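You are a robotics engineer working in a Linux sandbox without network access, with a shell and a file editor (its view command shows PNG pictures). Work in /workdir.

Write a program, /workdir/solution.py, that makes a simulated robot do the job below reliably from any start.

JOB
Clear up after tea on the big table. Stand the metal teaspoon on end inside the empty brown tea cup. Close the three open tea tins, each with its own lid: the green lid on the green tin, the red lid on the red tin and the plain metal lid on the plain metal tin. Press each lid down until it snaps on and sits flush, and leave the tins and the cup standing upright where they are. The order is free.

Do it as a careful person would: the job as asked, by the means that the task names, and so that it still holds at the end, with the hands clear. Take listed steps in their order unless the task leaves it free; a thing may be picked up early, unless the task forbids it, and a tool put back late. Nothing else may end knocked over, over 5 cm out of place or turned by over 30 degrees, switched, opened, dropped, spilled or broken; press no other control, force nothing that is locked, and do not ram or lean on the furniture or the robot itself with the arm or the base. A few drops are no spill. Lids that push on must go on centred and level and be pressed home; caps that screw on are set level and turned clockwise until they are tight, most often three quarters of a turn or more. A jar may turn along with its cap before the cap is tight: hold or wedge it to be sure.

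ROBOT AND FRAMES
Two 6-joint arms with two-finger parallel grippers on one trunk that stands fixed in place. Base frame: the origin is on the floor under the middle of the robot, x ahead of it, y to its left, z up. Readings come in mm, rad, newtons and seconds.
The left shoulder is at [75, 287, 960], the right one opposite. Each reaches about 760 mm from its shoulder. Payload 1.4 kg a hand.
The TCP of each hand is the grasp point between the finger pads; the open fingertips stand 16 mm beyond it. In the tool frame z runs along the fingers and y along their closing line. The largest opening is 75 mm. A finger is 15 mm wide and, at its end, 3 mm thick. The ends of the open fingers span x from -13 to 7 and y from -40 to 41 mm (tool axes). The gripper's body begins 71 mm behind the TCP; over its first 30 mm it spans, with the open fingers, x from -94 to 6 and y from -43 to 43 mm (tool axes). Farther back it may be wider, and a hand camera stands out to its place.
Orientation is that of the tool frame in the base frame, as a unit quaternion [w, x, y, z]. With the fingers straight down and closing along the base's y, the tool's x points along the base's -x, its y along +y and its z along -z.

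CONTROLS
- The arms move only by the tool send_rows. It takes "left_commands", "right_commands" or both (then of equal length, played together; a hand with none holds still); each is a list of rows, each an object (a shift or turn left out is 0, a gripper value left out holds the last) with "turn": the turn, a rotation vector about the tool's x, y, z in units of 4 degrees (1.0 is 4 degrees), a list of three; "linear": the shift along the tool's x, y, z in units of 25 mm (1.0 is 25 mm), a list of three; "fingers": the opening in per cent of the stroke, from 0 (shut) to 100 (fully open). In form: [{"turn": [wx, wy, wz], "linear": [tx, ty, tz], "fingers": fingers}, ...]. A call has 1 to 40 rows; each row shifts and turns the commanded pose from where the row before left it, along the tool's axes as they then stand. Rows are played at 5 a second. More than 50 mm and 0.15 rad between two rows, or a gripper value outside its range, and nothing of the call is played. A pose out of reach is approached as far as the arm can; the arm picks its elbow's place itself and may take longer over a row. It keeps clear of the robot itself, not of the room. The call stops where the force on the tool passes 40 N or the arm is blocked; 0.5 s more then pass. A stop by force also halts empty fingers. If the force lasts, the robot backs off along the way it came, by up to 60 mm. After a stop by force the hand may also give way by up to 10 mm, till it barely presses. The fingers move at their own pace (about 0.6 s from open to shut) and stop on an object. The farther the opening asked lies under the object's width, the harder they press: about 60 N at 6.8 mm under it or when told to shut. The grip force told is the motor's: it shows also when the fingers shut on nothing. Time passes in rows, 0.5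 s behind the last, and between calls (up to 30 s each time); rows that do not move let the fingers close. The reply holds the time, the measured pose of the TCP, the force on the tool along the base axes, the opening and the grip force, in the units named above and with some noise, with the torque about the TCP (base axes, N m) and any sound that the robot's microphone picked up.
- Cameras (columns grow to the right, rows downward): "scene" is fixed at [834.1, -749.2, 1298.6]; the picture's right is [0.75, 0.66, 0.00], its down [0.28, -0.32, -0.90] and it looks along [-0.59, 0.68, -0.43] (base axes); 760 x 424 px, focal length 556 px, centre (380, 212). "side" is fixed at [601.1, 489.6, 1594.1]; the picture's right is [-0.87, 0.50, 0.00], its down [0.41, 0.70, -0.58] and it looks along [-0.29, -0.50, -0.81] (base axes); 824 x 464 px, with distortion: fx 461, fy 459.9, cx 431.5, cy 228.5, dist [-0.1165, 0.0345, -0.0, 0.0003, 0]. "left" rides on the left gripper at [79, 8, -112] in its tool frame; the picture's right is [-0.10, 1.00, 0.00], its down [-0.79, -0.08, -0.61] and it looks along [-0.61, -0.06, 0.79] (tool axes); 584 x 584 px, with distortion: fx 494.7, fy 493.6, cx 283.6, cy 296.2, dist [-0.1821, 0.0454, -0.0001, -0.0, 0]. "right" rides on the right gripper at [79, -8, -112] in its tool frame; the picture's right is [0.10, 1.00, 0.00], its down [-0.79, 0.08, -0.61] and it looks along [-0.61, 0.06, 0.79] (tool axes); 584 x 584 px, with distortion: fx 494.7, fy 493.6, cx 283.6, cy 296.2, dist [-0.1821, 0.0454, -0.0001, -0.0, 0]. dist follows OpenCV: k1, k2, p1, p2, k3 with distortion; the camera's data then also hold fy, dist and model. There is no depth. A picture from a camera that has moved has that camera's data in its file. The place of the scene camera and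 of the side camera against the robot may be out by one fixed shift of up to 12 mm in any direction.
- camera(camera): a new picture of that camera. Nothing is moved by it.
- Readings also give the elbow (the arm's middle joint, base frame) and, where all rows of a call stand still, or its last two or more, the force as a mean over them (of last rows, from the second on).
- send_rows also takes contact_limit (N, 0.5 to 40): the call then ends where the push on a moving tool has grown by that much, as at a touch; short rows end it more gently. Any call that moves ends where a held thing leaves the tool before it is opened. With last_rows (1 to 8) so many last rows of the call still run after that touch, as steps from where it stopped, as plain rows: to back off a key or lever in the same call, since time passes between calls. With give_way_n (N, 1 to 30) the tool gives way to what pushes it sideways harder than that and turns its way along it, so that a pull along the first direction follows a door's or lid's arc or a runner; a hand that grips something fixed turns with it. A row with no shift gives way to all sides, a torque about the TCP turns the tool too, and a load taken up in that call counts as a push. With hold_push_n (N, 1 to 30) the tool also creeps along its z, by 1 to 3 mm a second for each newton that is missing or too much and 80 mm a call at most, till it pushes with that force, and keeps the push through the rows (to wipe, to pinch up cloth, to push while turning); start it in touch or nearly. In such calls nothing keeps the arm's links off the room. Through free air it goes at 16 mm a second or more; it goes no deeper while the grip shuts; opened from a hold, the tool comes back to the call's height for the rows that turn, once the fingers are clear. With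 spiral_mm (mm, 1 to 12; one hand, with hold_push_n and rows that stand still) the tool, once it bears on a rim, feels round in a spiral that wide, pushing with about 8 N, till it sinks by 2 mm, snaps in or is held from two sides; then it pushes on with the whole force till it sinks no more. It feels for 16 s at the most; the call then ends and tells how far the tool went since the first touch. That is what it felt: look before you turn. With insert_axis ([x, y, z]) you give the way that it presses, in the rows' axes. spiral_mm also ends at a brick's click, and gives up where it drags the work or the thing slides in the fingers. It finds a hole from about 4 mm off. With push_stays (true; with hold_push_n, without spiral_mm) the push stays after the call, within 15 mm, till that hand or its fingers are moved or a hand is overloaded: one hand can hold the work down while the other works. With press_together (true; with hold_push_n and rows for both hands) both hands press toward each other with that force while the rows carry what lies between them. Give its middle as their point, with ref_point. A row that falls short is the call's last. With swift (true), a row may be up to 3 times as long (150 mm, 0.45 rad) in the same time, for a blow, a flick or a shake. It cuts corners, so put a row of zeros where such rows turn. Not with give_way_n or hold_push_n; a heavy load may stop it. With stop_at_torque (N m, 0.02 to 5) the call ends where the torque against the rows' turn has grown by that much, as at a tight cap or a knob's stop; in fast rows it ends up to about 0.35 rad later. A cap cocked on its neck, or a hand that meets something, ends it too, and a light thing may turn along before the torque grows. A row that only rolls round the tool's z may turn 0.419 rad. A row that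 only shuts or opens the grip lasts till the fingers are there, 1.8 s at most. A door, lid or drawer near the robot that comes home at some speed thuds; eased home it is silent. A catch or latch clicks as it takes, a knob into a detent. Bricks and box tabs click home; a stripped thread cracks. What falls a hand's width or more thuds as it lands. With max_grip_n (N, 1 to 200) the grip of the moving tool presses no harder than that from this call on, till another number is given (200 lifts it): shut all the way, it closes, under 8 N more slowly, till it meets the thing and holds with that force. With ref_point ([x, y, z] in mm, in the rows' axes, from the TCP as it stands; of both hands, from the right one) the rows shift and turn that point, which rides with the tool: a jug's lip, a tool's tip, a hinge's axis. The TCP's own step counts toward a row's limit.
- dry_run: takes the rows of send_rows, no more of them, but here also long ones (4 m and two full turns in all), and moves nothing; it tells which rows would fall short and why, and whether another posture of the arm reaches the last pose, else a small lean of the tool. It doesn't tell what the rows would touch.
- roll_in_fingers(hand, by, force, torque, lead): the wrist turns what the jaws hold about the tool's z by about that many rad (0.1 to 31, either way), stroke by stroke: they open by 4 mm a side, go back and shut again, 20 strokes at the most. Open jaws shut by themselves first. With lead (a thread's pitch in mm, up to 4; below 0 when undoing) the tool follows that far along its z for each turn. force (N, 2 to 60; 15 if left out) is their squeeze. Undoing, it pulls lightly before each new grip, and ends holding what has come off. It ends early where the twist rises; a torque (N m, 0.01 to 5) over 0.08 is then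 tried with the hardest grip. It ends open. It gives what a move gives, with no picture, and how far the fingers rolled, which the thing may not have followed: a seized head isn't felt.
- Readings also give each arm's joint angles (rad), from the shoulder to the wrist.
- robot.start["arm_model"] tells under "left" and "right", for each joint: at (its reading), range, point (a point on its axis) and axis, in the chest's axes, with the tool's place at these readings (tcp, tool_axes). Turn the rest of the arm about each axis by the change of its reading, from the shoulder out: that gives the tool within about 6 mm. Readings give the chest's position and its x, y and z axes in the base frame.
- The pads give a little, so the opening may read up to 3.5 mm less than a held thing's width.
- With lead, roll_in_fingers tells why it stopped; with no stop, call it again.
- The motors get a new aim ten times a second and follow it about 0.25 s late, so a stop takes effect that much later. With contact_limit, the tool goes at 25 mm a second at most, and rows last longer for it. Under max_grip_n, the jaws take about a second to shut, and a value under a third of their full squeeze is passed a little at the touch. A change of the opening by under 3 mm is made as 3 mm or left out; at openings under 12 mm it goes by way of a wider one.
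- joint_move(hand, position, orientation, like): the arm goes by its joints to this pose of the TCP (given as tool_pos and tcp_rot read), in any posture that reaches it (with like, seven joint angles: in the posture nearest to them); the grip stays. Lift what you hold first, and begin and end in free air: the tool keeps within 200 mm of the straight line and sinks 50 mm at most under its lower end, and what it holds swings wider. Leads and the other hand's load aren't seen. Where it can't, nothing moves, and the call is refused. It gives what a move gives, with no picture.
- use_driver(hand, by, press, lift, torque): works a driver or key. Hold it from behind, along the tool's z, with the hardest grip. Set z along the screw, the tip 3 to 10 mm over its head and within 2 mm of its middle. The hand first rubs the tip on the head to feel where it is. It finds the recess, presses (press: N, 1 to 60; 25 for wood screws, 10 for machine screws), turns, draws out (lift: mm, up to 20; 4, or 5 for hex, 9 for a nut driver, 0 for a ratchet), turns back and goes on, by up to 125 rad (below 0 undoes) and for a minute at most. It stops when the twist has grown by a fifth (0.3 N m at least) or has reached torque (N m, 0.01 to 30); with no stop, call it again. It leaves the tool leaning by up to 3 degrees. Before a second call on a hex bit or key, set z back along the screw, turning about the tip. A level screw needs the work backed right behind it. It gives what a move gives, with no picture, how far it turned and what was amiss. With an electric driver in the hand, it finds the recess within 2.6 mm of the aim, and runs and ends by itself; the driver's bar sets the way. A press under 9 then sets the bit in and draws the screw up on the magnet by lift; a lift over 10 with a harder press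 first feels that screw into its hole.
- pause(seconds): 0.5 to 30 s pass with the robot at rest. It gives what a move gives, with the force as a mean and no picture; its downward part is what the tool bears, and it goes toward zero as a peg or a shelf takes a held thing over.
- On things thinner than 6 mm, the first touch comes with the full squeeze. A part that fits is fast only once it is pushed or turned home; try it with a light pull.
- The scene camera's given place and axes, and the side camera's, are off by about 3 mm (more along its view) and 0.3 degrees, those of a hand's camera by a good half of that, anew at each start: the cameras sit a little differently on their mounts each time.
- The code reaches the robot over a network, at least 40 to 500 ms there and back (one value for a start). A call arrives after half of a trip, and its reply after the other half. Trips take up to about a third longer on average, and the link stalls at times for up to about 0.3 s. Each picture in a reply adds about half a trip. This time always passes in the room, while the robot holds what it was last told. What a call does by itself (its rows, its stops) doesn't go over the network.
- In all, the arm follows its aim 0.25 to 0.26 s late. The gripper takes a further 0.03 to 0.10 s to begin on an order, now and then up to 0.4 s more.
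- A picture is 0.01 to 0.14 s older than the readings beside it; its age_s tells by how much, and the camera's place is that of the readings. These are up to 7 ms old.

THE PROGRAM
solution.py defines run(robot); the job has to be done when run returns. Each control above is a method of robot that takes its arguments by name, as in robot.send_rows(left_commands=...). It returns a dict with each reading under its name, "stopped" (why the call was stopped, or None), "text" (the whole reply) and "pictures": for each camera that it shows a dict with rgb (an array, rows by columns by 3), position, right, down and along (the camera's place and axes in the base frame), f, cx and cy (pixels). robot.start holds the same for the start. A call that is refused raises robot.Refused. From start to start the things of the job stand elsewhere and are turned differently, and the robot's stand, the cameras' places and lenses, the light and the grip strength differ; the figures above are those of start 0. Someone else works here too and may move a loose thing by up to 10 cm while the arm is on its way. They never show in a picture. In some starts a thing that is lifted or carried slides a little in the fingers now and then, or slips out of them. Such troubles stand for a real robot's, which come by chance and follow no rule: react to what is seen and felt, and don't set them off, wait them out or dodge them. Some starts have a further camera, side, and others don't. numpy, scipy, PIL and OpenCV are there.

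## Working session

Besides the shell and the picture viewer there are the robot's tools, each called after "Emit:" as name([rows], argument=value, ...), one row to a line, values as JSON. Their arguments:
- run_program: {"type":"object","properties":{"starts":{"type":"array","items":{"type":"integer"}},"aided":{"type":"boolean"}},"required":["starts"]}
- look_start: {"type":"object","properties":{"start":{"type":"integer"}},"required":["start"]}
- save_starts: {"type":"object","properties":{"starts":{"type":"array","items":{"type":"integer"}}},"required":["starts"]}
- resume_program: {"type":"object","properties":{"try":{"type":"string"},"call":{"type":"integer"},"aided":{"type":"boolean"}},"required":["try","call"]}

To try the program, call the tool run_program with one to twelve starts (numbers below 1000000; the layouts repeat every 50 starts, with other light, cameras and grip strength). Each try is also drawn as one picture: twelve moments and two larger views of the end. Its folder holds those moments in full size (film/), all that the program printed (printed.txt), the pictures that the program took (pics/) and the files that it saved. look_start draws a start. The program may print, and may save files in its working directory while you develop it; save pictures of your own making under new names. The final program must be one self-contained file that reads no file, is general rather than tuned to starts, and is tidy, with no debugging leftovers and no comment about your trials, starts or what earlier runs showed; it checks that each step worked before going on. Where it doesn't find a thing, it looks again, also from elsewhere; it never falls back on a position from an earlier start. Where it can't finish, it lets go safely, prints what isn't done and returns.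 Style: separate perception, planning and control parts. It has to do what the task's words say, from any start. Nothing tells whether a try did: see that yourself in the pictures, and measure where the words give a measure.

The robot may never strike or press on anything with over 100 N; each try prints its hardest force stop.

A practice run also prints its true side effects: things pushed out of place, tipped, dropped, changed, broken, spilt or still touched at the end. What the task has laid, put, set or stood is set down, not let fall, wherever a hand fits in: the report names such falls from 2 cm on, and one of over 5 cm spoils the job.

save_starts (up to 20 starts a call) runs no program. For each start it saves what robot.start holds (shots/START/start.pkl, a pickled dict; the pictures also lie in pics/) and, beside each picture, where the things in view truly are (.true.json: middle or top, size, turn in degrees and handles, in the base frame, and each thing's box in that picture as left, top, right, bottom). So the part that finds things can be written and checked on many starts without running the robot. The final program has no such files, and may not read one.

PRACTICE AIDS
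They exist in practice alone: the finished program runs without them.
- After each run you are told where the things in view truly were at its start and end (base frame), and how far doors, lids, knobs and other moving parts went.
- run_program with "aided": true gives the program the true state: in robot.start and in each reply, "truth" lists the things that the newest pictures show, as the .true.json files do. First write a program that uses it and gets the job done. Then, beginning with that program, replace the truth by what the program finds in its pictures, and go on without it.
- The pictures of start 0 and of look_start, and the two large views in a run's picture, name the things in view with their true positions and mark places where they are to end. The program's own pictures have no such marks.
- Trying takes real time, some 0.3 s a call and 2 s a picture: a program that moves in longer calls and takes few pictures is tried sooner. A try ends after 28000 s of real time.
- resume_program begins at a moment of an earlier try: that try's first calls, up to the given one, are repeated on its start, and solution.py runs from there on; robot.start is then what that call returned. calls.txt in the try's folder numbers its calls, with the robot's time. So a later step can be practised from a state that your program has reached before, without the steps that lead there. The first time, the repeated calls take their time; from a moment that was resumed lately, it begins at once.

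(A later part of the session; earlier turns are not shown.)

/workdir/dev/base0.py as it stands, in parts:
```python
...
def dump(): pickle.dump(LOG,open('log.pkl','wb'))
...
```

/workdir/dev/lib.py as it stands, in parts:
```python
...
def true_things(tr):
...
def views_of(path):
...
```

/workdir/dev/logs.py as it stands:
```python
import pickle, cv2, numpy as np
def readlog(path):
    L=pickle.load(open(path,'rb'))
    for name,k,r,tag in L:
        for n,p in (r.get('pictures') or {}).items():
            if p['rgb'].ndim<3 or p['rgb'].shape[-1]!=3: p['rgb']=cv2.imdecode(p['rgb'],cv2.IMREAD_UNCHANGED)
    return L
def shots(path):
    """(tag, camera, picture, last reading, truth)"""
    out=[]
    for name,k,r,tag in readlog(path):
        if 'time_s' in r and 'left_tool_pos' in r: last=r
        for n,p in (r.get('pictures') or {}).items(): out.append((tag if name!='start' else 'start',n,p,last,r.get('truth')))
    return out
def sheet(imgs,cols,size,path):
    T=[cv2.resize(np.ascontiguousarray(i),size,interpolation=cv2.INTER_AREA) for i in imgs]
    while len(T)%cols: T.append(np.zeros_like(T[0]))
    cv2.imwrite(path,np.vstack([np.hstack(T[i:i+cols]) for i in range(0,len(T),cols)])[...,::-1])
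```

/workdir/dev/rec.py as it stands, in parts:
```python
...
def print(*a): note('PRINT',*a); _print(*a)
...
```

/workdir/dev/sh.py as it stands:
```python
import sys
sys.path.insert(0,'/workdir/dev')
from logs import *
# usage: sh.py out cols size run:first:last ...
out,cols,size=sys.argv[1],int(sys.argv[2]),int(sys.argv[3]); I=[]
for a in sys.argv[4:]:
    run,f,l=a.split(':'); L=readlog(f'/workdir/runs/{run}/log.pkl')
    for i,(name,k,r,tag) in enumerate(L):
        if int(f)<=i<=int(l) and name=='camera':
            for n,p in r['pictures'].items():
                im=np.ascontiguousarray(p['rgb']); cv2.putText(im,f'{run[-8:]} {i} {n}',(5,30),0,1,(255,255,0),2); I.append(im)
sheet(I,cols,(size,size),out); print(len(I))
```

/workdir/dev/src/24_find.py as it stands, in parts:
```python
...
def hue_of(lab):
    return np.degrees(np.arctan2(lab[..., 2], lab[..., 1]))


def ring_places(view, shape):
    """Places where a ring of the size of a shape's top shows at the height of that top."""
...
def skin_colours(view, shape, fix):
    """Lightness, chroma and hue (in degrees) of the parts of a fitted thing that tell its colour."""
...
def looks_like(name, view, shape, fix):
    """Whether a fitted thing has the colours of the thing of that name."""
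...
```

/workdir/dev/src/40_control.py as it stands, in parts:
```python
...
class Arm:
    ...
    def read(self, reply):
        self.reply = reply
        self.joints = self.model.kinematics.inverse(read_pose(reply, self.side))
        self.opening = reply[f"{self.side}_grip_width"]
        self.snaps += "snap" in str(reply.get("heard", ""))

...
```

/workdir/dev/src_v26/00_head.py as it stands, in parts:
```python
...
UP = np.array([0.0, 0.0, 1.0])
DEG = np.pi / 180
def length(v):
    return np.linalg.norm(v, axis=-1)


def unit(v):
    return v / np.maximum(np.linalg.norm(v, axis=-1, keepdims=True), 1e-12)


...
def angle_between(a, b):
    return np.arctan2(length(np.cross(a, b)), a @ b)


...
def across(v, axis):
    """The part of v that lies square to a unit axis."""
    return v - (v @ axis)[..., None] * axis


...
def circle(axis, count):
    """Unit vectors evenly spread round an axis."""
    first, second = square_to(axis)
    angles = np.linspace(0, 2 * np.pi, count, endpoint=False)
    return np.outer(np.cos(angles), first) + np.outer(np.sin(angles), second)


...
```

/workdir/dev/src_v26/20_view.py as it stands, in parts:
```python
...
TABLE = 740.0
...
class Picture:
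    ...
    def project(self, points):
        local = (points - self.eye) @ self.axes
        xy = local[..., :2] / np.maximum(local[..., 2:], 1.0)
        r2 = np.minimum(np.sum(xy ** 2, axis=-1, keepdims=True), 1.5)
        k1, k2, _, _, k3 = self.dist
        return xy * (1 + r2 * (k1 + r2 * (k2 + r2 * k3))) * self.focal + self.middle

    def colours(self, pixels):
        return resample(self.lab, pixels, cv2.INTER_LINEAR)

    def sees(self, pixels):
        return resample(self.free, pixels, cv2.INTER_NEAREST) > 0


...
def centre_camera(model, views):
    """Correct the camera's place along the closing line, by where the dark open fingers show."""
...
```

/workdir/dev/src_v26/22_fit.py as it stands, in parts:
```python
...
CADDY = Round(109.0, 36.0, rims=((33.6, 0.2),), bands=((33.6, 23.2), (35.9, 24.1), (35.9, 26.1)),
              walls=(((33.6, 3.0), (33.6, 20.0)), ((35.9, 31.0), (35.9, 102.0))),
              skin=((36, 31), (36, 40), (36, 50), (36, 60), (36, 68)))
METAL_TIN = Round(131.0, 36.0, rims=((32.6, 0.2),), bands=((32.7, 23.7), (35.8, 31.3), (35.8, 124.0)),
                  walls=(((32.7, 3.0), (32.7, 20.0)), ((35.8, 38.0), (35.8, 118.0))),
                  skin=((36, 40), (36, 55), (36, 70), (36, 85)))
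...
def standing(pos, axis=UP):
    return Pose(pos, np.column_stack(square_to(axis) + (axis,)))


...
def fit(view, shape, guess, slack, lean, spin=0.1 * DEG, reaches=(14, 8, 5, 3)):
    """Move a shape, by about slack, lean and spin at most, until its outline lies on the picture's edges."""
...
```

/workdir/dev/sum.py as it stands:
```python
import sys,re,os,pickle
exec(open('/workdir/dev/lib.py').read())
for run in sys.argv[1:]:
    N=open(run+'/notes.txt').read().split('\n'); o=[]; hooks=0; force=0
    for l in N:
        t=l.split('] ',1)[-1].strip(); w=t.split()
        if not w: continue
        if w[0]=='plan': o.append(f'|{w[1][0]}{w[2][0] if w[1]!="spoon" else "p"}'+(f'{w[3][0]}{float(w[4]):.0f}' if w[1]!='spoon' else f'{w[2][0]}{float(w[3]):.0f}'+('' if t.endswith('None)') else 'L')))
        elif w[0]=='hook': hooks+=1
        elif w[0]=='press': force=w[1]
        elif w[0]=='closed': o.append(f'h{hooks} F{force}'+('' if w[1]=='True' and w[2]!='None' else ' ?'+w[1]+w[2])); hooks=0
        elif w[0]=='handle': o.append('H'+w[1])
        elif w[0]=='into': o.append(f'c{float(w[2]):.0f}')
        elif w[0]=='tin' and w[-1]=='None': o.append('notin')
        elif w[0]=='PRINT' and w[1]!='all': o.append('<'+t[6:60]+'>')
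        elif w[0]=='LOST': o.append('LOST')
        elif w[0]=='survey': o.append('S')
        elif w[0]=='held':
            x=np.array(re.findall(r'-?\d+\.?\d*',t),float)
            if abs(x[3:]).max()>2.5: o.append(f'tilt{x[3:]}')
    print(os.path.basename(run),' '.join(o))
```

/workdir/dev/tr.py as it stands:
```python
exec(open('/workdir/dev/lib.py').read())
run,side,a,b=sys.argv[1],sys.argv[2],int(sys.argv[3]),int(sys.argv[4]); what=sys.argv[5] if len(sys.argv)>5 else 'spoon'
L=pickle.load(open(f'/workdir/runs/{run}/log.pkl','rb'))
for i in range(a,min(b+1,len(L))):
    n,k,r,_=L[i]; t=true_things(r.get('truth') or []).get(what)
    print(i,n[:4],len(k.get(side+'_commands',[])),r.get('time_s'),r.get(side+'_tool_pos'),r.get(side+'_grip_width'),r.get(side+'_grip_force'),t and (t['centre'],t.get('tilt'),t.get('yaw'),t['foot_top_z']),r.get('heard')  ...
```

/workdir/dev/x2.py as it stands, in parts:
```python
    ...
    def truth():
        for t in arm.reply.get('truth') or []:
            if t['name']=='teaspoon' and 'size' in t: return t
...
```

Emit:
run_program(starts=[85,135,185,235], aided=true)

```text
start 85: the program ran to its end; ended at 397 s after 213 calls; force stops 0; side effects: none; picture: runs/028_start85/film.png
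truly, at the start (base frame, mm): tea caddy middle [349.0, -173.0, 794.0], turned -69.0 degrees; tea caddy middle [537.0, 37.0, 794.0], turned 49.0 degrees; tea tin middle [441.0, -121.0, 805.0], turned 135.0 degrees; teaspoon middle [388.0, 66.0, 747.0], turned -22.0 degrees; brown tea cup middle [573.0, 267.0, 779.0], turned -112.0 degrees; tea caddy lid middle [255.0, -99.0, 754.0], turned 45.0 degrees; tea tin lid middle [332.0, -7.0, 754.0], turned 45.0 degrees; takoyaki griddle switch middle [333.0, -319.0, 770.0], turned to -0.0 degrees (shut 0.0, open 20.0); takoyaki griddle middle [445.0, -332.0, 775.0], turned -135.0 degrees; tea caddy lid middle [523.0, 170.0, 754.0], turned 45.0 degrees; green tea cup middle [559.0, -148.0, 779.0], turned 45.0 degrees
truly, at the end (base frame, mm): tea caddy middle [349.0, -171.0, 794.0], turned -71.0 degrees; tea caddy middle [541.0, 37.0, 794.0], turned 46.0 degrees; tea tin middle [438.0, -123.0, 805.0], turned 133.0 degrees; teaspoon middle [581.0, 243.0, 809.0], turned 94.0 degrees; brown tea cup middle [573.0, 267.0, 779.0], turned -112.0 degrees; portable gas stove middle [219.0, -629.0, 785.0], turned -135.0 degrees; takoyaki griddle switch middle [333.0, -319.0, 770.0], turned to -0.0 degrees (shut 0.0, open 20.0); portable gas stove cartridge lever middle [87.0, -558.0, 785.0], slid to 0.0 (shut 0.0, open 30.0); takoyaki griddle middle [445.0, -332.0, 775.0], turned -135.0 degrees; tea caddy lid middle [349.0, -171.0, 839.0], turned 50.0 degrees; portable stove knob middle [33.0, -613.0, 783.0], turned to 0.0 degrees (shut 0.0, open 150.0); portable gas stove cartridge cover middle [141.0, -740.0, 821.0], turned to -0.0 degrees (shut 0.0, open 100.0); octopus dumpling middle [505.0, -597.0, 759.0], turned 94.0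 degrees; octopus dumpling middle [542.0, -593.0, 762.0], turned 44.0 degrees; dumpling dish middle [523.0, -608.0, 751.0], turned 45.0 degrees; octopus dumpling middle [532.0, -631.0, 761.0], turned 140.0 degrees
truly, parts that move: takoyaki griddle switch turns from 0 (shut) to 20 (open) degrees: -0 at the start, -0 to -0 on the way, -0 at the end; portable gas stove cartridge lever slides from 0 (shut) to 30 (open) mm: 0 at the start, 0 to 0 on the way, 0 at the end; portable stove knob turns from 0 (shut) to 150 (open) degrees: 0 at the start, 0 to 0 on the way, 0 at the end; portable gas stove cartridge cover turns from 0 (shut) to 100 (open) degrees: -0 at the start, -0 to -0 on the way, -0 at the end; coffee mill crank turns from 0 (shut) to 360 (open) degrees: -0 at the start, -0 to -0 on the way, -0 at the end; coffee mill drawer slides from 0 (shut) to 70 (open) mm: -0 at the start, -0 to -0 on the way, -0 at the end
spoon: stopped in row 6 (left hand): the held thing left the tool; the commanded pose is now the measured one
all done

start 135: the program ran to its end; ended at 339 s after 178 calls; force stops 0; side effects: none; picture: runs/028_start135/film.png
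truly, at the start (base frame, mm): tea caddy middle [349.0, -173.0, 794.0], turned -69.0 degrees; tea caddy middle [537.0, 37.0, 794.0], turned 49.0 degrees; tea tin middle [441.0, -121.0, 805.0], turned 135.0 degrees; teaspoon middle [388.0, 66.0, 747.0], turned -22.0 degrees; brown tea cup middle [573.0, 267.0, 779.0], turned -112.0 degrees; tea caddy lid middle [255.0, -99.0, 754.0], turned 45.0 degrees; tea tin lid middle [332.0, -7.0, 754.0], turned 45.0 degrees; takoyaki griddle switch middle [333.0, -319.0, 770.0], turned to -0.0 degrees (shut 0.0, open 20.0); tea caddy lid middle [523.0, 170.0, 754.0], turned 45.0 degrees; takoyaki griddle middle [445.0, -332.0, 775.0], turned -135.0 degrees; green tea cup middle [559.0, -148.0, 779.0], turned 45.0 degrees
truly, at the end (base frame, mm): tea caddy middle [349.0, -170.0, 794.0], turned -71.0 degrees; tea caddy middle [537.0, 41.0, 794.0], turned 41.0 degrees; tea tin middle [439.0, -123.0, 805.0], turned 134.0 degrees; teaspoon middle [581.0, 239.0, 813.0], turned 105.0 degrees; brown tea cup middle [573.0, 267.0, 779.0], turned -112.0 degrees; portable gas stove middle [219.0, -629.0, 785.0], turned -135.0 degrees; takoyaki griddle switch middle [333.0, -319.0, 770.0], turned to -0.0 degrees (shut 0.0, open 20.0); portable gas stove cartridge lever middle [87.0, -558.0, 785.0], slid to 0.0 (shut 0.0, open 30.0); takoyaki griddle middle [445.0, -332.0, 775.0], turned -135.0 degrees; tea caddy lid middle [349.0, -170.0, 839.0], turned 48.0 degrees; dumpling dish middle [523.0, -608.0, 751.0], turned 45.0 degrees; tea tin lid middle [439.0, -123.0, 861.0], turned 23.0 degrees; takoyaki griddle cord middle [628.0, -537.0, 753.0]
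truly, parts that move: takoyaki griddle switch turns from 0 (shut) to 20 (open) degrees: -0 at the start, -0 to -0 on the way, -0 at the end; portable gas stove cartridge lever slides from 0 (shut) to 30 (open) mm: 0 at the start, 0 to 0 on the way, 0 at the end; coffee mill crank turns from 0 (shut) to 360 (open) degrees: -0 at the start, -0 to -0 on the way, -0 at the end; coffee mill drawer slides from 0 (shut) to 70 (open) mm: -0 at the start, -0 to -0 on the way, -0 at the end; portable gas stove cartridge cover turns from 0 (shut) to 100 (open) degrees: -0 at the start, -0 to -0 on the way, -0 at the end
all done

start 185: the program ran to its end; ended at 351 s after 176 calls; force stops 0; side effects: none; picture: runs/028_start185/film.png
truly, at the start (base frame, mm): tea caddy middle [349.0, -173.0, 794.0], turned -69.0 degrees; tea caddy middle [537.0, 37.0, 794.0], turned 49.0 degrees; tea tin middle [441.0, -121.0, 805.0], turned 135.0 degrees; teaspoon middle [388.0, 66.0, 747.0], turned -22.0 degrees; brown tea cup middle [573.0, 267.0, 779.0], turned -112.0 degrees; tea tin lid middle [332.0, -7.0, 754.0], turned 45.0 degrees; portable gas stove middle [219.0, -629.0, 785.0], turned -135.0 degrees; takoyaki griddle switch middle [333.0, -319.0, 770.0], turned to -0.0 degrees (shut 0.0, open 20.0); portable gas stove cartridge lever middle [87.0, -558.0, 785.0], slid to 0.0 (shut 0.0, open 30.0); tea caddy lid middle [255.0, -99.0, 754.0], turned 45.0 degrees; takoyaki griddle middle [445.0, -332.0, 775.0], turned -135.0 degrees; tea caddy lid middle [523.0, 170.0, 754.0], turned 45.0 degrees; portable stove knob middle [33.0, -613.0, 783.0], turned to 0.0 degrees (shut 0.0, open 150.0); portable gas stove cartridge cover middle [141.0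, -740.0, 821.0], turned to -0.0 degrees (shut 0.0, open 100.0); gas cartridge middle [153.0, -725.0, 785.0], turned -135.0 degrees; octopus dumpling middle [505.0, -597.0, 759.0], turned 94.0 degrees
truly, at the end (base frame, mm): tea caddy middle [349.0, -172.0, 794.0], turned -71.0 degrees; tea caddy middle [530.0, 38.0, 794.0], turned 48.0 degrees; tea tin middle [439.0, -123.0, 805.0], turned 134.0 degrees; teaspoon middle [579.0, 241.0, 810.0], turned 108.0 degrees; brown tea cup middle [573.0, 267.0, 779.0], turned -112.0 degrees; takoyaki griddle switch middle [333.0, -319.0, 770.0], turned to -0.0 degrees (shut 0.0, open 20.0); portable gas stove middle [219.0, -629.0, 785.0], turned -135.0 degrees; portable gas stove cartridge lever middle [87.0, -558.0, 785.0], slid to 0.0 (shut 0.0, open 30.0); takoyaki griddle middle [445.0, -332.0, 775.0], turned -135.0 degrees; tea caddy lid middle [349.0, -172.0, 839.0], turned 48.0 degrees; portable stove knob middle [33.0, -613.0, 783.0], turned to 0.0 degrees (shut 0.0, open 150.0); portable gas stove cartridge cover middle [141.0, -740.0, 821.0], turned to -0.0 degrees (shut 0.0, open 100.0); gas cartridge middle [153.0, -725.0, 785.0], turned -135.0 degrees; octopus dumpling middle [505.0, -597.0, 759.0], turned 94.0 degrees; octopus dumpling middle [542.0, -593.0, 762.0], turned 44.0 degrees; dumpling dish middle [523.0, -608.0, 751.0], turned 45.0 degrees
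truly, parts that move: takoyaki griddle switch turns from 0 (shut) to 20 (open) degrees: -0 at the start, -0 to -0 on the way, -0 at the end; portable gas stove cartridge lever slides from 0 (shut) to 30 (open) mm: 0 at the start, 0 to 0 on the way, 0 at the end; portable stove knob turns from 0 (shut) to 150 (open) degrees: 0 at the start, 0 to 0 on the way, 0 at the end; portable gas stove cartridge cover turns from 0 (shut) to 100 (open) degrees: -0 at the start, -0 to -0 on the way, -0 at the end; coffee mill crank turns from 0 (shut) to 360 (open) degrees: -0 at the start, -0 to -0 on the way, -0 at the end; coffee mill drawer slides from 0 (shut) to 70 (open) mm: -0 at the start, -0 to -0 on the way, -0 at the end
all done

start 235: the program ran to its end; ended at 344 s after 193 calls; force stops 0; side effects: none; picture: runs/028_start235/film.png
truly, at the start (base frame, mm): tea caddy middle [349.0, -173.0, 794.0], turned -69.0 degrees; tea caddy middle [537.0, 37.0, 794.0], turned 49.0 degrees; tea tin middle [441.0, -121.0, 805.0], turned 135.0 degrees; teaspoon middle [388.0, 66.0, 747.0], turned -22.0 degrees; brown tea cup middle [574.0, 266.0, 779.0], turned -112.0 degrees; tea caddy lid middle [255.0, -99.0, 754.0], turned 45.0 degrees; tea tin lid middle [332.0, -7.0, 754.0], turned 45.0 degrees; takoyaki griddle switch middle [333.0, -319.0, 770.0], turned to -0.0 degrees (shut 0.0, open 20.0); takoyaki griddle middle [445.0, -332.0, 775.0], turned -135.0 degrees; green tea cup middle [559.0, -149.0, 779.0], turned 45.0 degrees; tea caddy lid middle [523.0, 170.0, 754.0], turned 45.0 degrees
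truly, at the end (base frame, mm): tea caddy middle [350.0, -173.0, 794.0], turned -69.0 degrees; tea caddy middle [534.0, 40.0, 794.0], turned 44.0 degrees; tea tin middle [438.0, -124.0, 805.0], turned 134.0 degrees; teaspoon middle [579.0, 241.0, 810.0], turned 105.0 degrees; brown tea cup middle [574.0, 266.0, 779.0], turned -112.0 degrees; portable gas stove middle [219.0, -629.0, 785.0], turned -135.0 degrees; takoyaki griddle switch middle [333.0, -319.0, 770.0], turned to -0.0 degrees (shut 0.0, open 20.0); portable gas stove cartridge lever middle [87.0, -558.0, 785.0], slid to 0.0 (shut 0.0, open 30.0); takoyaki griddle middle [445.0, -332.0, 775.0], turned -135.0 degrees; tea caddy lid middle [350.0, -173.0, 839.0], turned 50.0 degrees; portable stove knob middle [33.0, -613.0, 783.0], turned to 0.0 degrees (shut 0.0, open 150.0); portable gas stove cartridge cover middle [141.0, -741.0, 821.0], turned to -0.0 degrees (shut 0.0, open 100.0); gas cartridge middle [153.0, -725.0, 785.0], turned -135.0 degrees; octopus dumpling middle [505.0, -597.0, 759.0], turned 94.0 degrees; octopus dumpling middle [542.0, -593.0, 762.0], turned 44.0 degrees; dumpling dish middle [523.0, -608.0, 751.0], turned 45.0 degrees
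truly, parts that move: takoyaki griddle switch turns from 0 (shut) to 20 (open) degrees: -0 at the start, -0 to -0 on the way, -0 at the end; portable gas stove cartridge lever slides from 0 (shut) to 30 (open) mm: 0 at the start, 0 to 0 on the way, 0 at the end; portable stove knob turns from 0 (shut) to 150 (open) degrees: 0 at the start, 0 to 0 on the way, 0 at the end; portable gas stove cartridge cover turns from 0 (shut) to 100 (open) degrees: -0 at the start, -0 to -0 on the way, -0 at the end; coffee mill crank turns from 0 (shut) to 360 (open) degrees: -0 at the start, -0 to -0 on the way, -0 at the end; coffee mill drawer slides from 0 (shut) to 70 (open) mm: -0 at the start, -0 to -0 on the way, -0 at the end
all done
```

```bash
cd /workdir && python dev/sum.py runs/028*; for r in runs/028*; do echo $r; grep -h 'survey\|plan \|swing\|carry low\|] tin ' $r/notes.txt | sed 's/array//g' | cut -c1-260; done; python dev/sh.py /tmp/s.png 4 400 028_start85:0:27
```

```text
028_start135 S S |mlr18 h6 F10 |rll13 h6 F19 |gll13 h6 F22 |spl15 c15 H0.41 H0.76
028_start185 S S |mlr18 h6 F19 |gll14 h5 F13 |rll12 h7 F19 |spl15 c15 H0.80
028_start235 S S S |mlr18 h6 F22 |rll13 h5 F16 |gll14 h5 F16 |spl15 c15 H0.75
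028_start85 S S |mlr18 h6 F19 |rll13 h9 F22 |gll13 h5 F16 |spl15 c15 LOST <spoon: stopped in row 6 (left hand): the held thing le> S |spl15 c15 H0.84
runs/028_start135
[22] survey {'red lid': ([522., 180.]), 'red tin': ([536.,  45.]), 'cup': ([573., 277.]), 'metal lid': ([329.,   3.]), 'metal tin': ([ 438., -112.]), 'green lid': ([250., -93.])} [385.2  74.9 739.7]
[42] survey {'red lid': ([520., 178.]), 'red tin': ([535.,  43.]), 'cup': ([573., 276.]), 'metal lid': ([328.,  -1.]), 'metal tin': ([ 438., -114.]), 'green lid': ([251., -91.]), 'green tin': ([ 346., -165.])} [385.4  74.5 739.9]
[44] plan metal lid right 18.15 (48.184097257855484, 29.999999999999996)
[55] tin 18.41 (([ 438.5, -115.2,  871.5]), 0.81, 0.47)
[75] plan red lid left 12.68 (-4.895892377363865, 35.0)
[88] tin 14.44 (([535.9,  44. , 850.3]), 0.77, 0.58)
[110] plan green lid left 13.22 (-64.37409057108611, 29.999999999999996)
[125] tin 12.17 (([ 346.9, -166.9,  849.8]), 0.66, 0.61)
[147] plan spoon left 14.67 (SpoonGrip(facing=1, pitch=0.4188790204786391, along=-28.0, roll=0.0), None)
[160] swing [125.  215.2   1.4]
[161] carry low [ 0.  0. 15.]
runs/028_start185
[21] survey {'red tin': ([540.,  40.]), 'red lid': ([526., 175.]), 'cup': ([577., 274.]), 'metal lid': ([334.,  -2.]), 'metal tin': ([ 443., -117.]), 'green lid': ([ 255., -100.])} [389.2  72.1 739.8]
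[41] survey {'red tin': ([538.,  37.]), 'red lid': ([523., 172.]), 'cup': ([576., 269.]), 'metal lid': ([332.,  -6.]), 'metal tin': ([ 441., -121.]), 'green lid': ([254., -98.]), 'green tin': ([ 350., -172.])} [393.8  65.5 740.1]
[43] plan metal lid right 18.19 (47.26456888911163, 29.999999999999996)
[54] tin 18.41 (([ 442.8, -122.3,  872.2]), 0.81, 0.46)
[77] plan green lid left 13.93 (-64.52535091727553, 29.999999999999996)
[90] tin 13.41 (([ 350. , -174. ,  849.8]), 0.68, 0.58)
[109] plan red lid left 12.33 (-5.210786538574258, 35.0)
[125] tin 14.31 (([539.6,  38. , 850.1]), 0.77, 0.58)
[149] plan spoon left 14.68 (SpoonGrip(facing=1, pitch=0.4188790204786391, along=-28.0, roll=0.0), None)
[162] swing [128.2 214.2  -0.1]
[163] carry low [ 0.  0. 15.]
runs/028_start235
[22] survey {'red lid': ([526., 182.]), 'cup': ([577., 279.]), 'red tin': ([541.,  46.]), 'metal lid': ([334.,   4.]), 'metal tin': ([ 443., -111.]), 'green lid': ([254., -91.])} [389.5  76.5 739.7]
[42] survey {'red lid': ([524., 179.]), 'cup': ([576., 278.]), 'red tin': ([539.,  45.]), 'metal lid': ([333.,   3.]), 'metal tin': ([ 442., -113.]), 'green lid': ([255., -90.])} [389.   75.8 739.9]
[60] survey {'red lid': ([525., 181.]), 'cup': ([576., 281.]), 'red tin': ([541.,  46.]), 'metal lid': ([334.,   3.]), 'metal tin': ([ 442., -112.]), 'green lid': ([255., -90.]), 'green tin': ([ 351., -163.])} [388.7  77.6 739.7]
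[62] plan metal lid right 18.07 (48.33516586354431, 29.999999999999996)
[77] tin 18.33 (([ 443.3, -113. ,  871.6]), 0.83, 0.45)
[101] plan red lid left 12.75 (-4.576961998943646, 35.0)
[113] tin 14.49 (([539.8,  45.2, 850.1]), 0.77, 0.59)
[132] plan green lid left 13.56 (-63.81534428574125, 29.999999999999996)
[146] tin 12.81 (([ 350.8, -165.7,  850.1]), 0.68, 0.61)
[166] plan spoon left 14.69 (SpoonGrip(facing=1, pitch=0.4188790204786391, along=-28.0, roll=0.0), None)
[180] swing [127.8 216.1   1.3]
[181] carry low [ 0.  0. 15.]
runs/028_start85
[22] survey {'red lid': ([527., 182.]), 'metal lid': ([334.,   5.]), 'metal tin': ([ 442., -110.]), 'red tin': ([541.,  47.]), 'cup': ([578., 280.]), 'green lid': ([255., -90.])} [389.8  77.2 739.7]
[42] survey {'red lid': ([526., 183.]), 'metal lid': ([333.,   6.]), 'metal tin': ([ 441., -110.]), 'red tin': ([539.,  49.]), 'cup': ([577., 281.]), 'green lid': ([255., -87.]), 'green tin': ([ 350., -160.])} [389.5  78.6 739.9]
[44] plan metal lid right 18.04 (48.49272242695458, 29.999999999999996)
[57] tin 18.31 (([ 443.7, -110.5,  872.5]), 0.81, 0.43)
[80] plan red lid left 12.95 (-4.3063458489938276, 35.0)
[91] tin 14.59 (([540.8,  47.3, 850.6]), 0.77, 0.59)
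[116] plan green lid left 12.80 (-63.672121748775446, 29.999999999999996)
[130] tin 11.67 (([ 351.6, -164.3,  849.7]), 0.67, 0.58)
[149] plan spoon left 14.69 (SpoonGrip(facing=1, pitch=0.4188790204786391, along=-28.0, roll=0.0), None)
[186] survey {'metal tin': ([ 440., -110.]), 'red tin': ([544.,  47.]), 'cup': ([578., 281.]), 'green tin': ([ 351., -164.])} [390.5  78.2 740.1]
[189] plan spoon left 14.71 (SpoonGrip(facing=1, pitch=0.4188790204786391, along=-28.0, roll=0.0), None)
[202] swing [129.6 219.8   0.4]
[203] carry low [ 0.  0. 15.]
9
```

View /tmp/s.png

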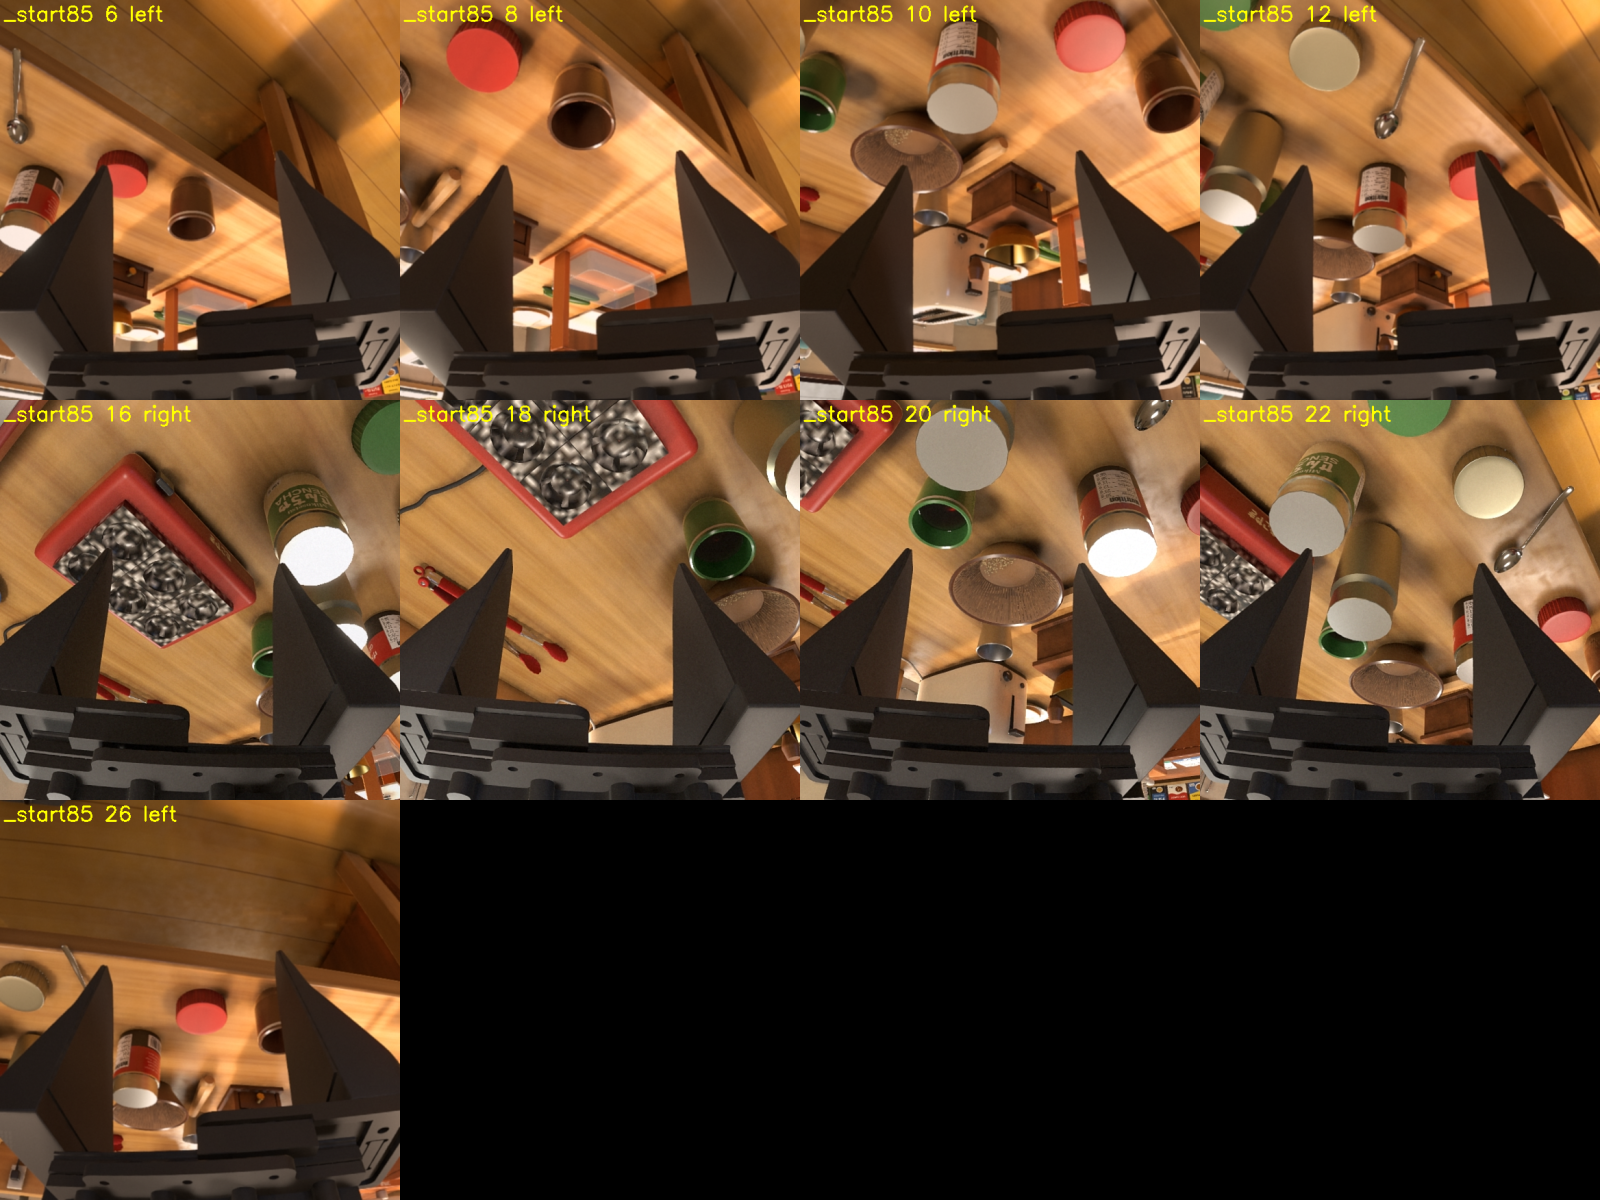

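```bash
cd /workdir && sed -n '/plan spoon/,$p' runs/028_start85/notes.txt | grep -v settle | cut -c1-200 | head -24; python dev/tr.py 028_start85 left 155 190 | cut -c1-170
```

```text
[149] plan spoon left 14.69 (SpoonGrip(facing=1, pitch=0.4188790204786391, along=-28.0, roll=0.0), None)
[151] spot cup [576.9 283.3 818. ] 0 0
[152] into cup 14.72 105.00 20.00
[155]   spoon close [ 1.7 -3.7 -0.4] 0.78 1.00
[163] !! stopped in row 6 (left hand): the held thing left the tool; the commanded pose is now the measured one None
[164] LOST spoon
[167] PRINT spoon: stopped in row 6 (left hand): the held thing left the tool; the commanded pose is now the measured one
[186] survey {'metal tin': array([ 440., -110.]), 'red tin': array([544.,  47.]), 'cup': array([578., 281.]), 'green tin': array([ 351., -164.])} [390.5  78.2 740.1]
[189] spot spoon [393.1  72.5 739.9] 0 0
[189] plan spoon left 14.71 (SpoonGrip(facing=1, pitch=0.4188790204786391, along=-28.0, roll=0.0), None)
[191] spot cup [578.4 281.7 818. ] 0 0
[192] into cup 14.71 105.00 20.00
[195]   spoon close [-3.   1.2 -0.8] 0.62 0.91
[201] spoon grip 6.10
[202] swing [129.6 219.8   0.4]
[203] carry low [ 0.  0. 15.]
[206]   cup change 0.00
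[209] in cup [-0.7  0.9 -0.2] 6.50
[212]   handle 0.84
[213] PRINT all done
155 came 0 None None None None ([388.0, 66.0, 747.0], 0, -22.0, [740.0, 754.0]) 
156 send 2 285.0 [366.5, 85.1, 778.7] 28.1 0.1 ([388.0, 66.0, 747.0], 0, -22.0, [740.0, 754.0]) 
157 send 2 286.0 [364.2, 87.0, 777.8] 28.1 0.0 ([388.0, 66.0, 747.0], 0, -22.0, [740.0, 754.0]) 
158 send 2 287.1 [364.4, 86.6, 779.4] 28.1 0.0 ([388.0, 66.0, 747.0], 0, -22.0, [740.0, 754.0]) 
159 send 9 289.5 [364.2, 87.3, 751.8] 28.1 0.0 ([388.0, 66.0, 747.0], 0, -22.0, [740.0, 754.0]) 
160 send 2 290.6 [364.1, 86.8, 751.8] 28.1 0.1 ([388.0, 66.0, 747.0], 0, -22.0, [740.0, 754.0]) 
161 send 2 291.6 [364.1, 87.1, 751.8] 28.1 0.0 ([388.0, 66.0, 747.0], 0, -22.0, [740.0, 754.0]) 
162 send 2 292.9 [364.2, 83.0, 751.4] 6.5 50.2 ([388.0, 62.0, 747.0], 5, -21.0, [739.0, 755.0]) 
163 send 6 295.0 [364.6, 83.0, 775.0] 0.0 38.5 ([387.0, 64.0, 747.0], 13, -23.0, [737.0, 758.0]) 
164 send 3 296.2 [364.6, 83.0, 775.1] 0.0 38.7 ([387.0, 64.0, 747.0], 13, -23.0, [737.0, 758.0]) 
165 send 2 297.5 [364.5, 82.8, 775.1] 24.8 0.0 ([387.0, 64.0, 747.0], 13, -23.0, [737.0, 758.0]) 
166 send 6 299.3 [365.3, 82.9, 799.2] 24.8 0.0 ([387.0, 64.0, 747.0], 13, -23.0, [737.0, 758.0]) 
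167 join 0 300.2 [365.4, 83.1, 799.1] 24.8 0.0 ([387.0, 64.0, 747.0], 13, -23.0, [737.0, 758.0]) 
168 send 2 301.4 [365.1, 82.7, 799.2] 74.5 0.1 ([387.0, 64.0, 747.0], 13, -23.0, [737.0, 758.0]) 
169 send 16 305.3 [274.3, 270.7, 982.2] 74.5 0.1 ([387.0, 64.0, 747.0], 13, -23.0, [737.0, 758.0]) 
170 came 0 None None None None ([387.0, 64.0, 747.0], 13, -23.0, [737.0, 758.0]) 
171 send 9 308.0 [425.7, 270.9, 994.9] 74.5 0.0 ([387.0, 64.0, 747.0], 13, -23.0, [737.0, 758.0]) 
172 came 0 None None None None ([387.0, 64.0, 747.0], 13, -23.0, [737.0, 758.0]) 
173 send 9 310.7 [428.7, 82.0, 996.9] 74.5 0.0 ([387.0, 64.0, 747.0], 13, -23.0, [737.0, 758.0]) 
174 came 0 None None None None ([387.0, 64.0, 747.0], 13, -23.0, [737.0, 758.0]) 
175 send 10 313.5 [279.3, 84.7, 981.3] 74.5 0.1 ([387.0, 64.0, 747.0], 13, -23.0, [737.0, 758.0]) 
176 came 0 None None None None ([387.0, 64.0, 747.0], 13, -23.0, [737.0, 758.0]) 
177 send 16 317.6 [258.1, 424.4, 996.6] 74.5 0.0 ([387.0, 64.0, 747.0], 13, -23.0, [737.0, 758.0]) 
178 send 0 318.7 [258.1, 424.4, 996.6] 74.5 0.0 ([387.0, 64.0, 747.0], 13, -23.0, [737.0, 758.0]) 
179 send 0 321.3 [258.2, 424.5, 996.7] 74.5 0.1 ([387.0, 64.0, 747.0], 13, -23.0, [737.0, 758.0]) 
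180 came 0 None None None None ([387.0, 64.0, 747.0], 13, -23.0, [737.0, 758.0]) 
181 send 0 324.6 [258.2, 424.6, 996.7] 74.5 0.0 ([387.0, 64.0, 747.0], 13, -23.0, [737.0, 758.0]) 
182 came 0 None None None None ([387.0, 64.0, 747.0], 13, -23.0, [737.0, 758.0]) 
183 send 0 327.3 [258.3, 424.7, 996.8] 74.5 0.0 ([387.0, 64.0, 747.0], 13, -23.0, [737.0, 758.0]) 
184 came 0 None None None None ([387.0, 64.0, 747.0], 13, -23.0, [737.0, 758.0]) 
185 send 0 329.8 [258.4, 424.7, 996.8] 74.5 0.0 ([387.0, 64.0, 747.0], 13, -23.0, [737.0, 758.0]) 
186 came 0 None None None None ([387.0, 64.0, 747.0], 13, -23.0, [737.0, 758.0]) 
187 send 0 342.3 [258.5, 424.9, 997.0] 74.5 0.0 ([387.0, 64.0, 747.0], 13, -23.0, [737.0, 758.0]) 
188 send 15 345.9 [304.3, 127.8, 982.5] 74.5 0.1 ([387.0, 64.0, 747.0], 13, -23.0, [737.0, 758.0]) 
189 came 0 None None None None ([387.0, 64.0, 747.0], 13, -23.0, [737.0, 758.0]) 
190 send 10 352.4 [474.5, 268.0, 996.6] 74.5 0.0 ([387.0, 64.0, 747.0], 13, -23.0, [737.0, 758.0]) 
```

```bash
cd /workdir && cat dev/lib.py | head -60; cat dev/logs.py | head -40; ls dev | tr '\n' ' '
```

```text
import sys,glob,pickle,time
sys.path.insert(0,'/workdir/dev')
for _f in sorted(glob.glob('/workdir/dev/src/*.py')): exec(compile(open(_f).read(),_f,'exec'))
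from logs import *
def note(*a): pass
np.set_printoptions(precision=2, suppress=True, linewidth=200)
def q2R(q): return Rotation.from_quat([q[1],q[2],q[3],q[0]]).as_matrix()
def models_of(s): return {n:ArmModel(s,n) for n in ('left','right')}
def true_things(tr):
    out={}
    for base,names in (('tea caddy',('green tin','red tin')),('tea caddy lid',('green lid','red lid'))):
        for t in tr:
            if t['name']==base and 'size' in t: out.setdefault(base,[]).append(t)
    one={'tea tin':'metal tin','tea tin lid':'metal lid','brown tea cup':'cup','teaspoon':'spoon'}
    res=[(one[t['name']],t) for t in tr if t['name'] in one and 'size' in t]
    for base,kind in (('tea caddy','tin'),('tea caddy lid','lid')):
        for t in out.get(base,[]): res.append((('green ' if t['centre'][1]<-70 else 'red ')+kind,t))
    return dict(res)
def views_of(path):
    L=readlog(path); M=models_of(L[0][2]); out=[]
    for name,k,r,tag in L:
        if 'left_tool_pos' in r: last=r
        if name!='camera': continue
        for n,p in r['pictures'].items():
            if n in M:
                v=View(p,M[n],last[n+'_grip_width']); v.rgb=p['rgb']; v.tag=tag; v.arm=n; v.truth=true_things(r.get('truth') or []); v.last=last
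                out.append(v)
    return M,out
def true_calibrate(M,V,skip=('cup',)):
    S=[]
    for v in V:
        if v.eye[2]>1030: S+=[Sighting(n,v,SHAPES[n],f) for n,f in find_round_things(v,SHAPES)]
    calibrate(list(M.values()),S)
    def ttop(s):
        t=s.view.truth.get(s.name); return None if t is None else np.array(t['centre'][:2])
    for rnd in range(3):
        S=[s for s in S if s.name not in skip and ttop(s) is not None and length(s.measure()[0][:2]-ttop(s))<25 and s.score>.7]
        def res(e):
            for m,o in zip(M.values(),e.reshape(2,-1)): m.errors=o[:9]; m.mount_error=o[9:]
            for v in V: v.place()
            ms=[s.measure() for s in S]
            return np.concatenate([np.r_[m.strain(),m.mount_error/1.5] for m in M.values()]+[np.r_[a,(p[:2]-ttop(s))/1.] for (p,a),s in zip(ms,S)])
        e=least_squares(res,np.concatenate([np.r_[m.errors,m.mount_error] for m in M.values()]),x_scale=np.tile([DEG]*6+[3]*6,2),loss='cauchy',f_scale=3).x; res(e)
        if rnd==2: break
        S=[]
        for v in V:
            for n,t in v.truth.items():
                if n in SHAPES and t.get('tilt',0)==0 and t['foot_top_z'][0]<742:
                    P=np.r_[t['centre'][:2],TABLE+SHAPES[n].height]
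                    if (P-v.eye)@v.axes[:,2]<60: continue
                    f=fit(v,SHAPES[n],standing(P),6,1.5*DEG)
                    if f.seen>.6: S.append(Sighting(n,v,SHAPES[n],f))
    return S
def loadV(st):
    out=[]
    for d in pickle.load(open(f'/tmp/V{st}.pkl','rb')):
        v=View.__new__(View); v.__dict__.update(d); out.append(v)
    return out
SHAPES=Scene([]).shapes
import os
import pickle, cv2, numpy as np
def readlog(path):
    L=pickle.load(open(path,'rb'))
    for name,k,r,tag in L:
        for n,p in (r.get('pictures') or {}).items():
            if p['rgb'].ndim<3 or p['rgb'].shape[-1]!=3: p['rgb']=cv2.imdecode(p['rgb'],cv2.IMREAD_UNCHANGED)
    return L
def shots(path):
    """(tag, camera, picture, last reading, truth)"""
    out=[]
    for name,k,r,tag in readlog(path):
        if 'time_s' in r and 'left_tool_pos' in r: last=r
        for n,p in (r.get('pictures') or {}).items(): out.append((tag if name!='start' else 'start',n,p,last,r.get('truth')))
    return out
def sheet(imgs,cols,size,path):
    T=[cv2.resize(np.ascontiguousarray(i),size,interpolation=cv2.INTER_AREA) for i in imgs]
    while len(T)%cols: T.append(np.zeros_like(T[0]))
    cv2.imwrite(path,np.vstack([np.hstack(T[i:i+cols]) for i in range(0,len(T),cols)])[...,::-1])
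ba.py ba2.py base0.py build.sh e1.py e2.py e3.py e4.py e5.py e6.py e7.py ends.py err.pkl err.py err2.py exlib.py final_v26.py fit0.py geo.py kin.py lib.py logs.py moved.py p.npy rec.py sh.py src src_v1 src_v14 src_v23 src_v25 src_v25b src_v26 state.py sum.py t1.py t10.py t11.py t12.py t13.py t14.py t2.py t20.py t21.py t22.py t23.py t24.py t25.py t26.py t27.py t28.py t29.py t3.py t30.py t31.py t32.py t33.py t34.py t4.py t40.py t41.py t42.py t43.py t44.py t45.py t46.py t47.py t48.py t49.py t5.py t50.py t51.py t52.py t53.py t54.py t55.py t56.py t57.py t6.py t7.py t8.py t9.py tr.py truth.py unused.py x1.py x2.py x3.py x4.py x5.py x6.py x7.py x8.py 
```

```bash
cd /workdir && cat > dev/t60.py <<'E'
exec(open('/workdir/dev/lib.py').read())
for run in sys.argv[1:]:
    M,V=views_of(run+'/log.pkl'); V=V[:24]
    for n in M: centre_camera(M[n],[v for v in V[:8] if v.arm==n])
    print(run)
    for i,v in enumerate(V[:16]):
        P=np.array([349,-173,TABLE+109.])
        if not v.sees(v.project(P[None]))[0]: continue
        rp=[p for p in ring_places(v,CADDY)]
        near=[k for k,p in enumerate(rp) if length(p-P)<45]
        f=fit(v,CADDY,standing(rp[near[0]] if near else P),25.0,4*DEG)
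        l,c,h=skin_colours(v,CADDY,f)
        print(' ',i,v.arm,'ring',near,len(rp),'pos',f.pos,'score %.2f seen %.2f'%(f.score,f.seen),'green %.2f red %.2f n %d'%(np.mean((h>104)&(c>14)),np.mean((h>0)&(h<50)&(c>28)),len(l)),[n for n in ('green tin','red tin') if looks_like(n,v,CADDY,f)], 'hue pct',np.percentile(h,[10,50,90]) if len(h) else None)
E
python dev/t60.py runs/028_start85 runs/028_start235 runs/028_start135
```

```text
runs/028_start85
  4 right ring [0] 7 pos [ 358.84 -163.9   853.95] score 0.83 seen 0.88 green 0.00 red 0.00 n 70 [] hue pct [ 78.22  90.09 100.03]
  7 right ring [2] 7 pos [ 350.13 -151.9   843.6 ] score 0.82 seen 0.96 green 0.01 red 0.00 n 70 [] hue pct [72.54 90.13 95.89]
  15 right ring [1] 7 pos [ 352.57 -154.4   847.6 ] score 0.82 seen 1.00 green 0.09 red 0.00 n 65 ['green tin'] hue pct [ 78.08  84.53 100.88]
runs/028_start235
  4 right ring [0] 7 pos [ 356.71 -164.4   857.55] score 0.81 seen 0.88 green 0.01 red 0.00 n 70 [] hue pct [77.54 87.67 99.1 ]
  7 right ring [2] 7 pos [ 348.28 -152.57  847.81] score 0.82 seen 0.97 green 0.01 red 0.00 n 70 [] hue pct [75.73 91.64 96.8 ]
  15 right ring [1] 7 pos [ 350.54 -155.02  850.96] score 0.82 seen 1.00 green 0.02 red 0.00 n 65 [] hue pct [ 79.84  87.65 101.78]
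runs/028_start135
  4 right ring [0] 7 pos [ 351.74 -166.98  857.31] score 0.81 seen 0.92 green 0.00 red 0.00 n 70 [] hue pct [79.72 90.34 97.95]
  7 right ring [2] 7 pos [ 343.73 -154.46  848.33] score 0.80 seen 0.97 green 0.00 red 0.00 n 70 [] hue pct [76.18 90.17 96.89]
  15 right ring [1] 7 pos [ 347.27 -158.08  851.19] score 0.79 seen 1.00 green 0.00 red 0.00 n 65 [] hue pct [80.52 86.47 98.69]
```

```bash
cd /workdir && cat > dev/t61.py <<'E'
exec(open('/workdir/dev/lib.py').read())
part=int(sys.argv[1]); out=[]
runs=sorted(glob.glob('runs/028*')+glob.glob('runs/025*')+glob.glob('runs/023*')+glob.glob('runs/019*')+glob.glob('runs/014*'))[part::2]
for run in runs:
    M,V=views_of(run+'/log.pkl')
    T=dict(true_things(readlog(run+'/log.pkl')[0][2]['truth']))
    for v in V[:8]: T.update(v.truth)
    for n in M: centre_camera(M[n],[v for v in V[:8] if v.arm==n])
    for i,v in enumerate(V):
        if v.eye[2]<1030: continue
        if any(t['centre'][2]>800 for n,t in v.truth.items() if n.endswith('lid')): break
        for shape,sn in ((CADDY,'caddy'),(METAL_TIN,'metal')):
            for place in ring_places(v,shape):
                f=fit(v,shape,standing(place),25.0,4*DEG)
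                if f.score>shape.least_score and f.seen>0.45 and abs(f.pos[2]-place[2])<35:
                    who=min(T,key=lambda n:length(np.array(T[n]['centre'][:2])-f.pos[:2]))
                    if length(np.array(T[who]['centre'][:2])-f.pos[:2])>50: who='other'
                    o=circle(f.axis,72); facing=o@unit(across(v.eye-f.pos,f.axis))
                    pts=np.stack([36*o[facing>0.25]-d*f.axis for d in range(28,108,4)])
                    px=v.project(f.pos+pts)
                    l,c,h=skin_colours(v,shape,f)
                    lab=v.lab[::4,::4][v.free[::4,::4]>0]; lab=lab[length(lab[:,1:])>20]
                    out.append(dict(run=run,i=i,shape=sn,who=who,score=f.score,seen=f.seen,l=l,c=c,h=h,grid=v.colours(px),free=v.sees(px),facing=facing[facing>0.25],wood=np.median(hue_of(lab)),steep=np.degrees(angle_between(v.eye-f.pos,UP)),dz=f.pos[2]-place[2]))
pickle.dump(out,open(f'/tmp/skin{part}.pkl','wb'))
E
export OMP_NUM_THREADS=1 OPENBLAS_NUM_THREADS=1; (timeout 560 python dev/t61.py 0 & timeout 560 python dev/t61.py 1 & wait); ls -la /tmp/skin*.pkl
```

```text
-rw-r--r-- 1 agent agent 3108506 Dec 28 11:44 /tmp/skin0.pkl
-rw-r--r-- 1 agent agent 2914419 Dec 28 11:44 /tmp/skin1.pkl
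```

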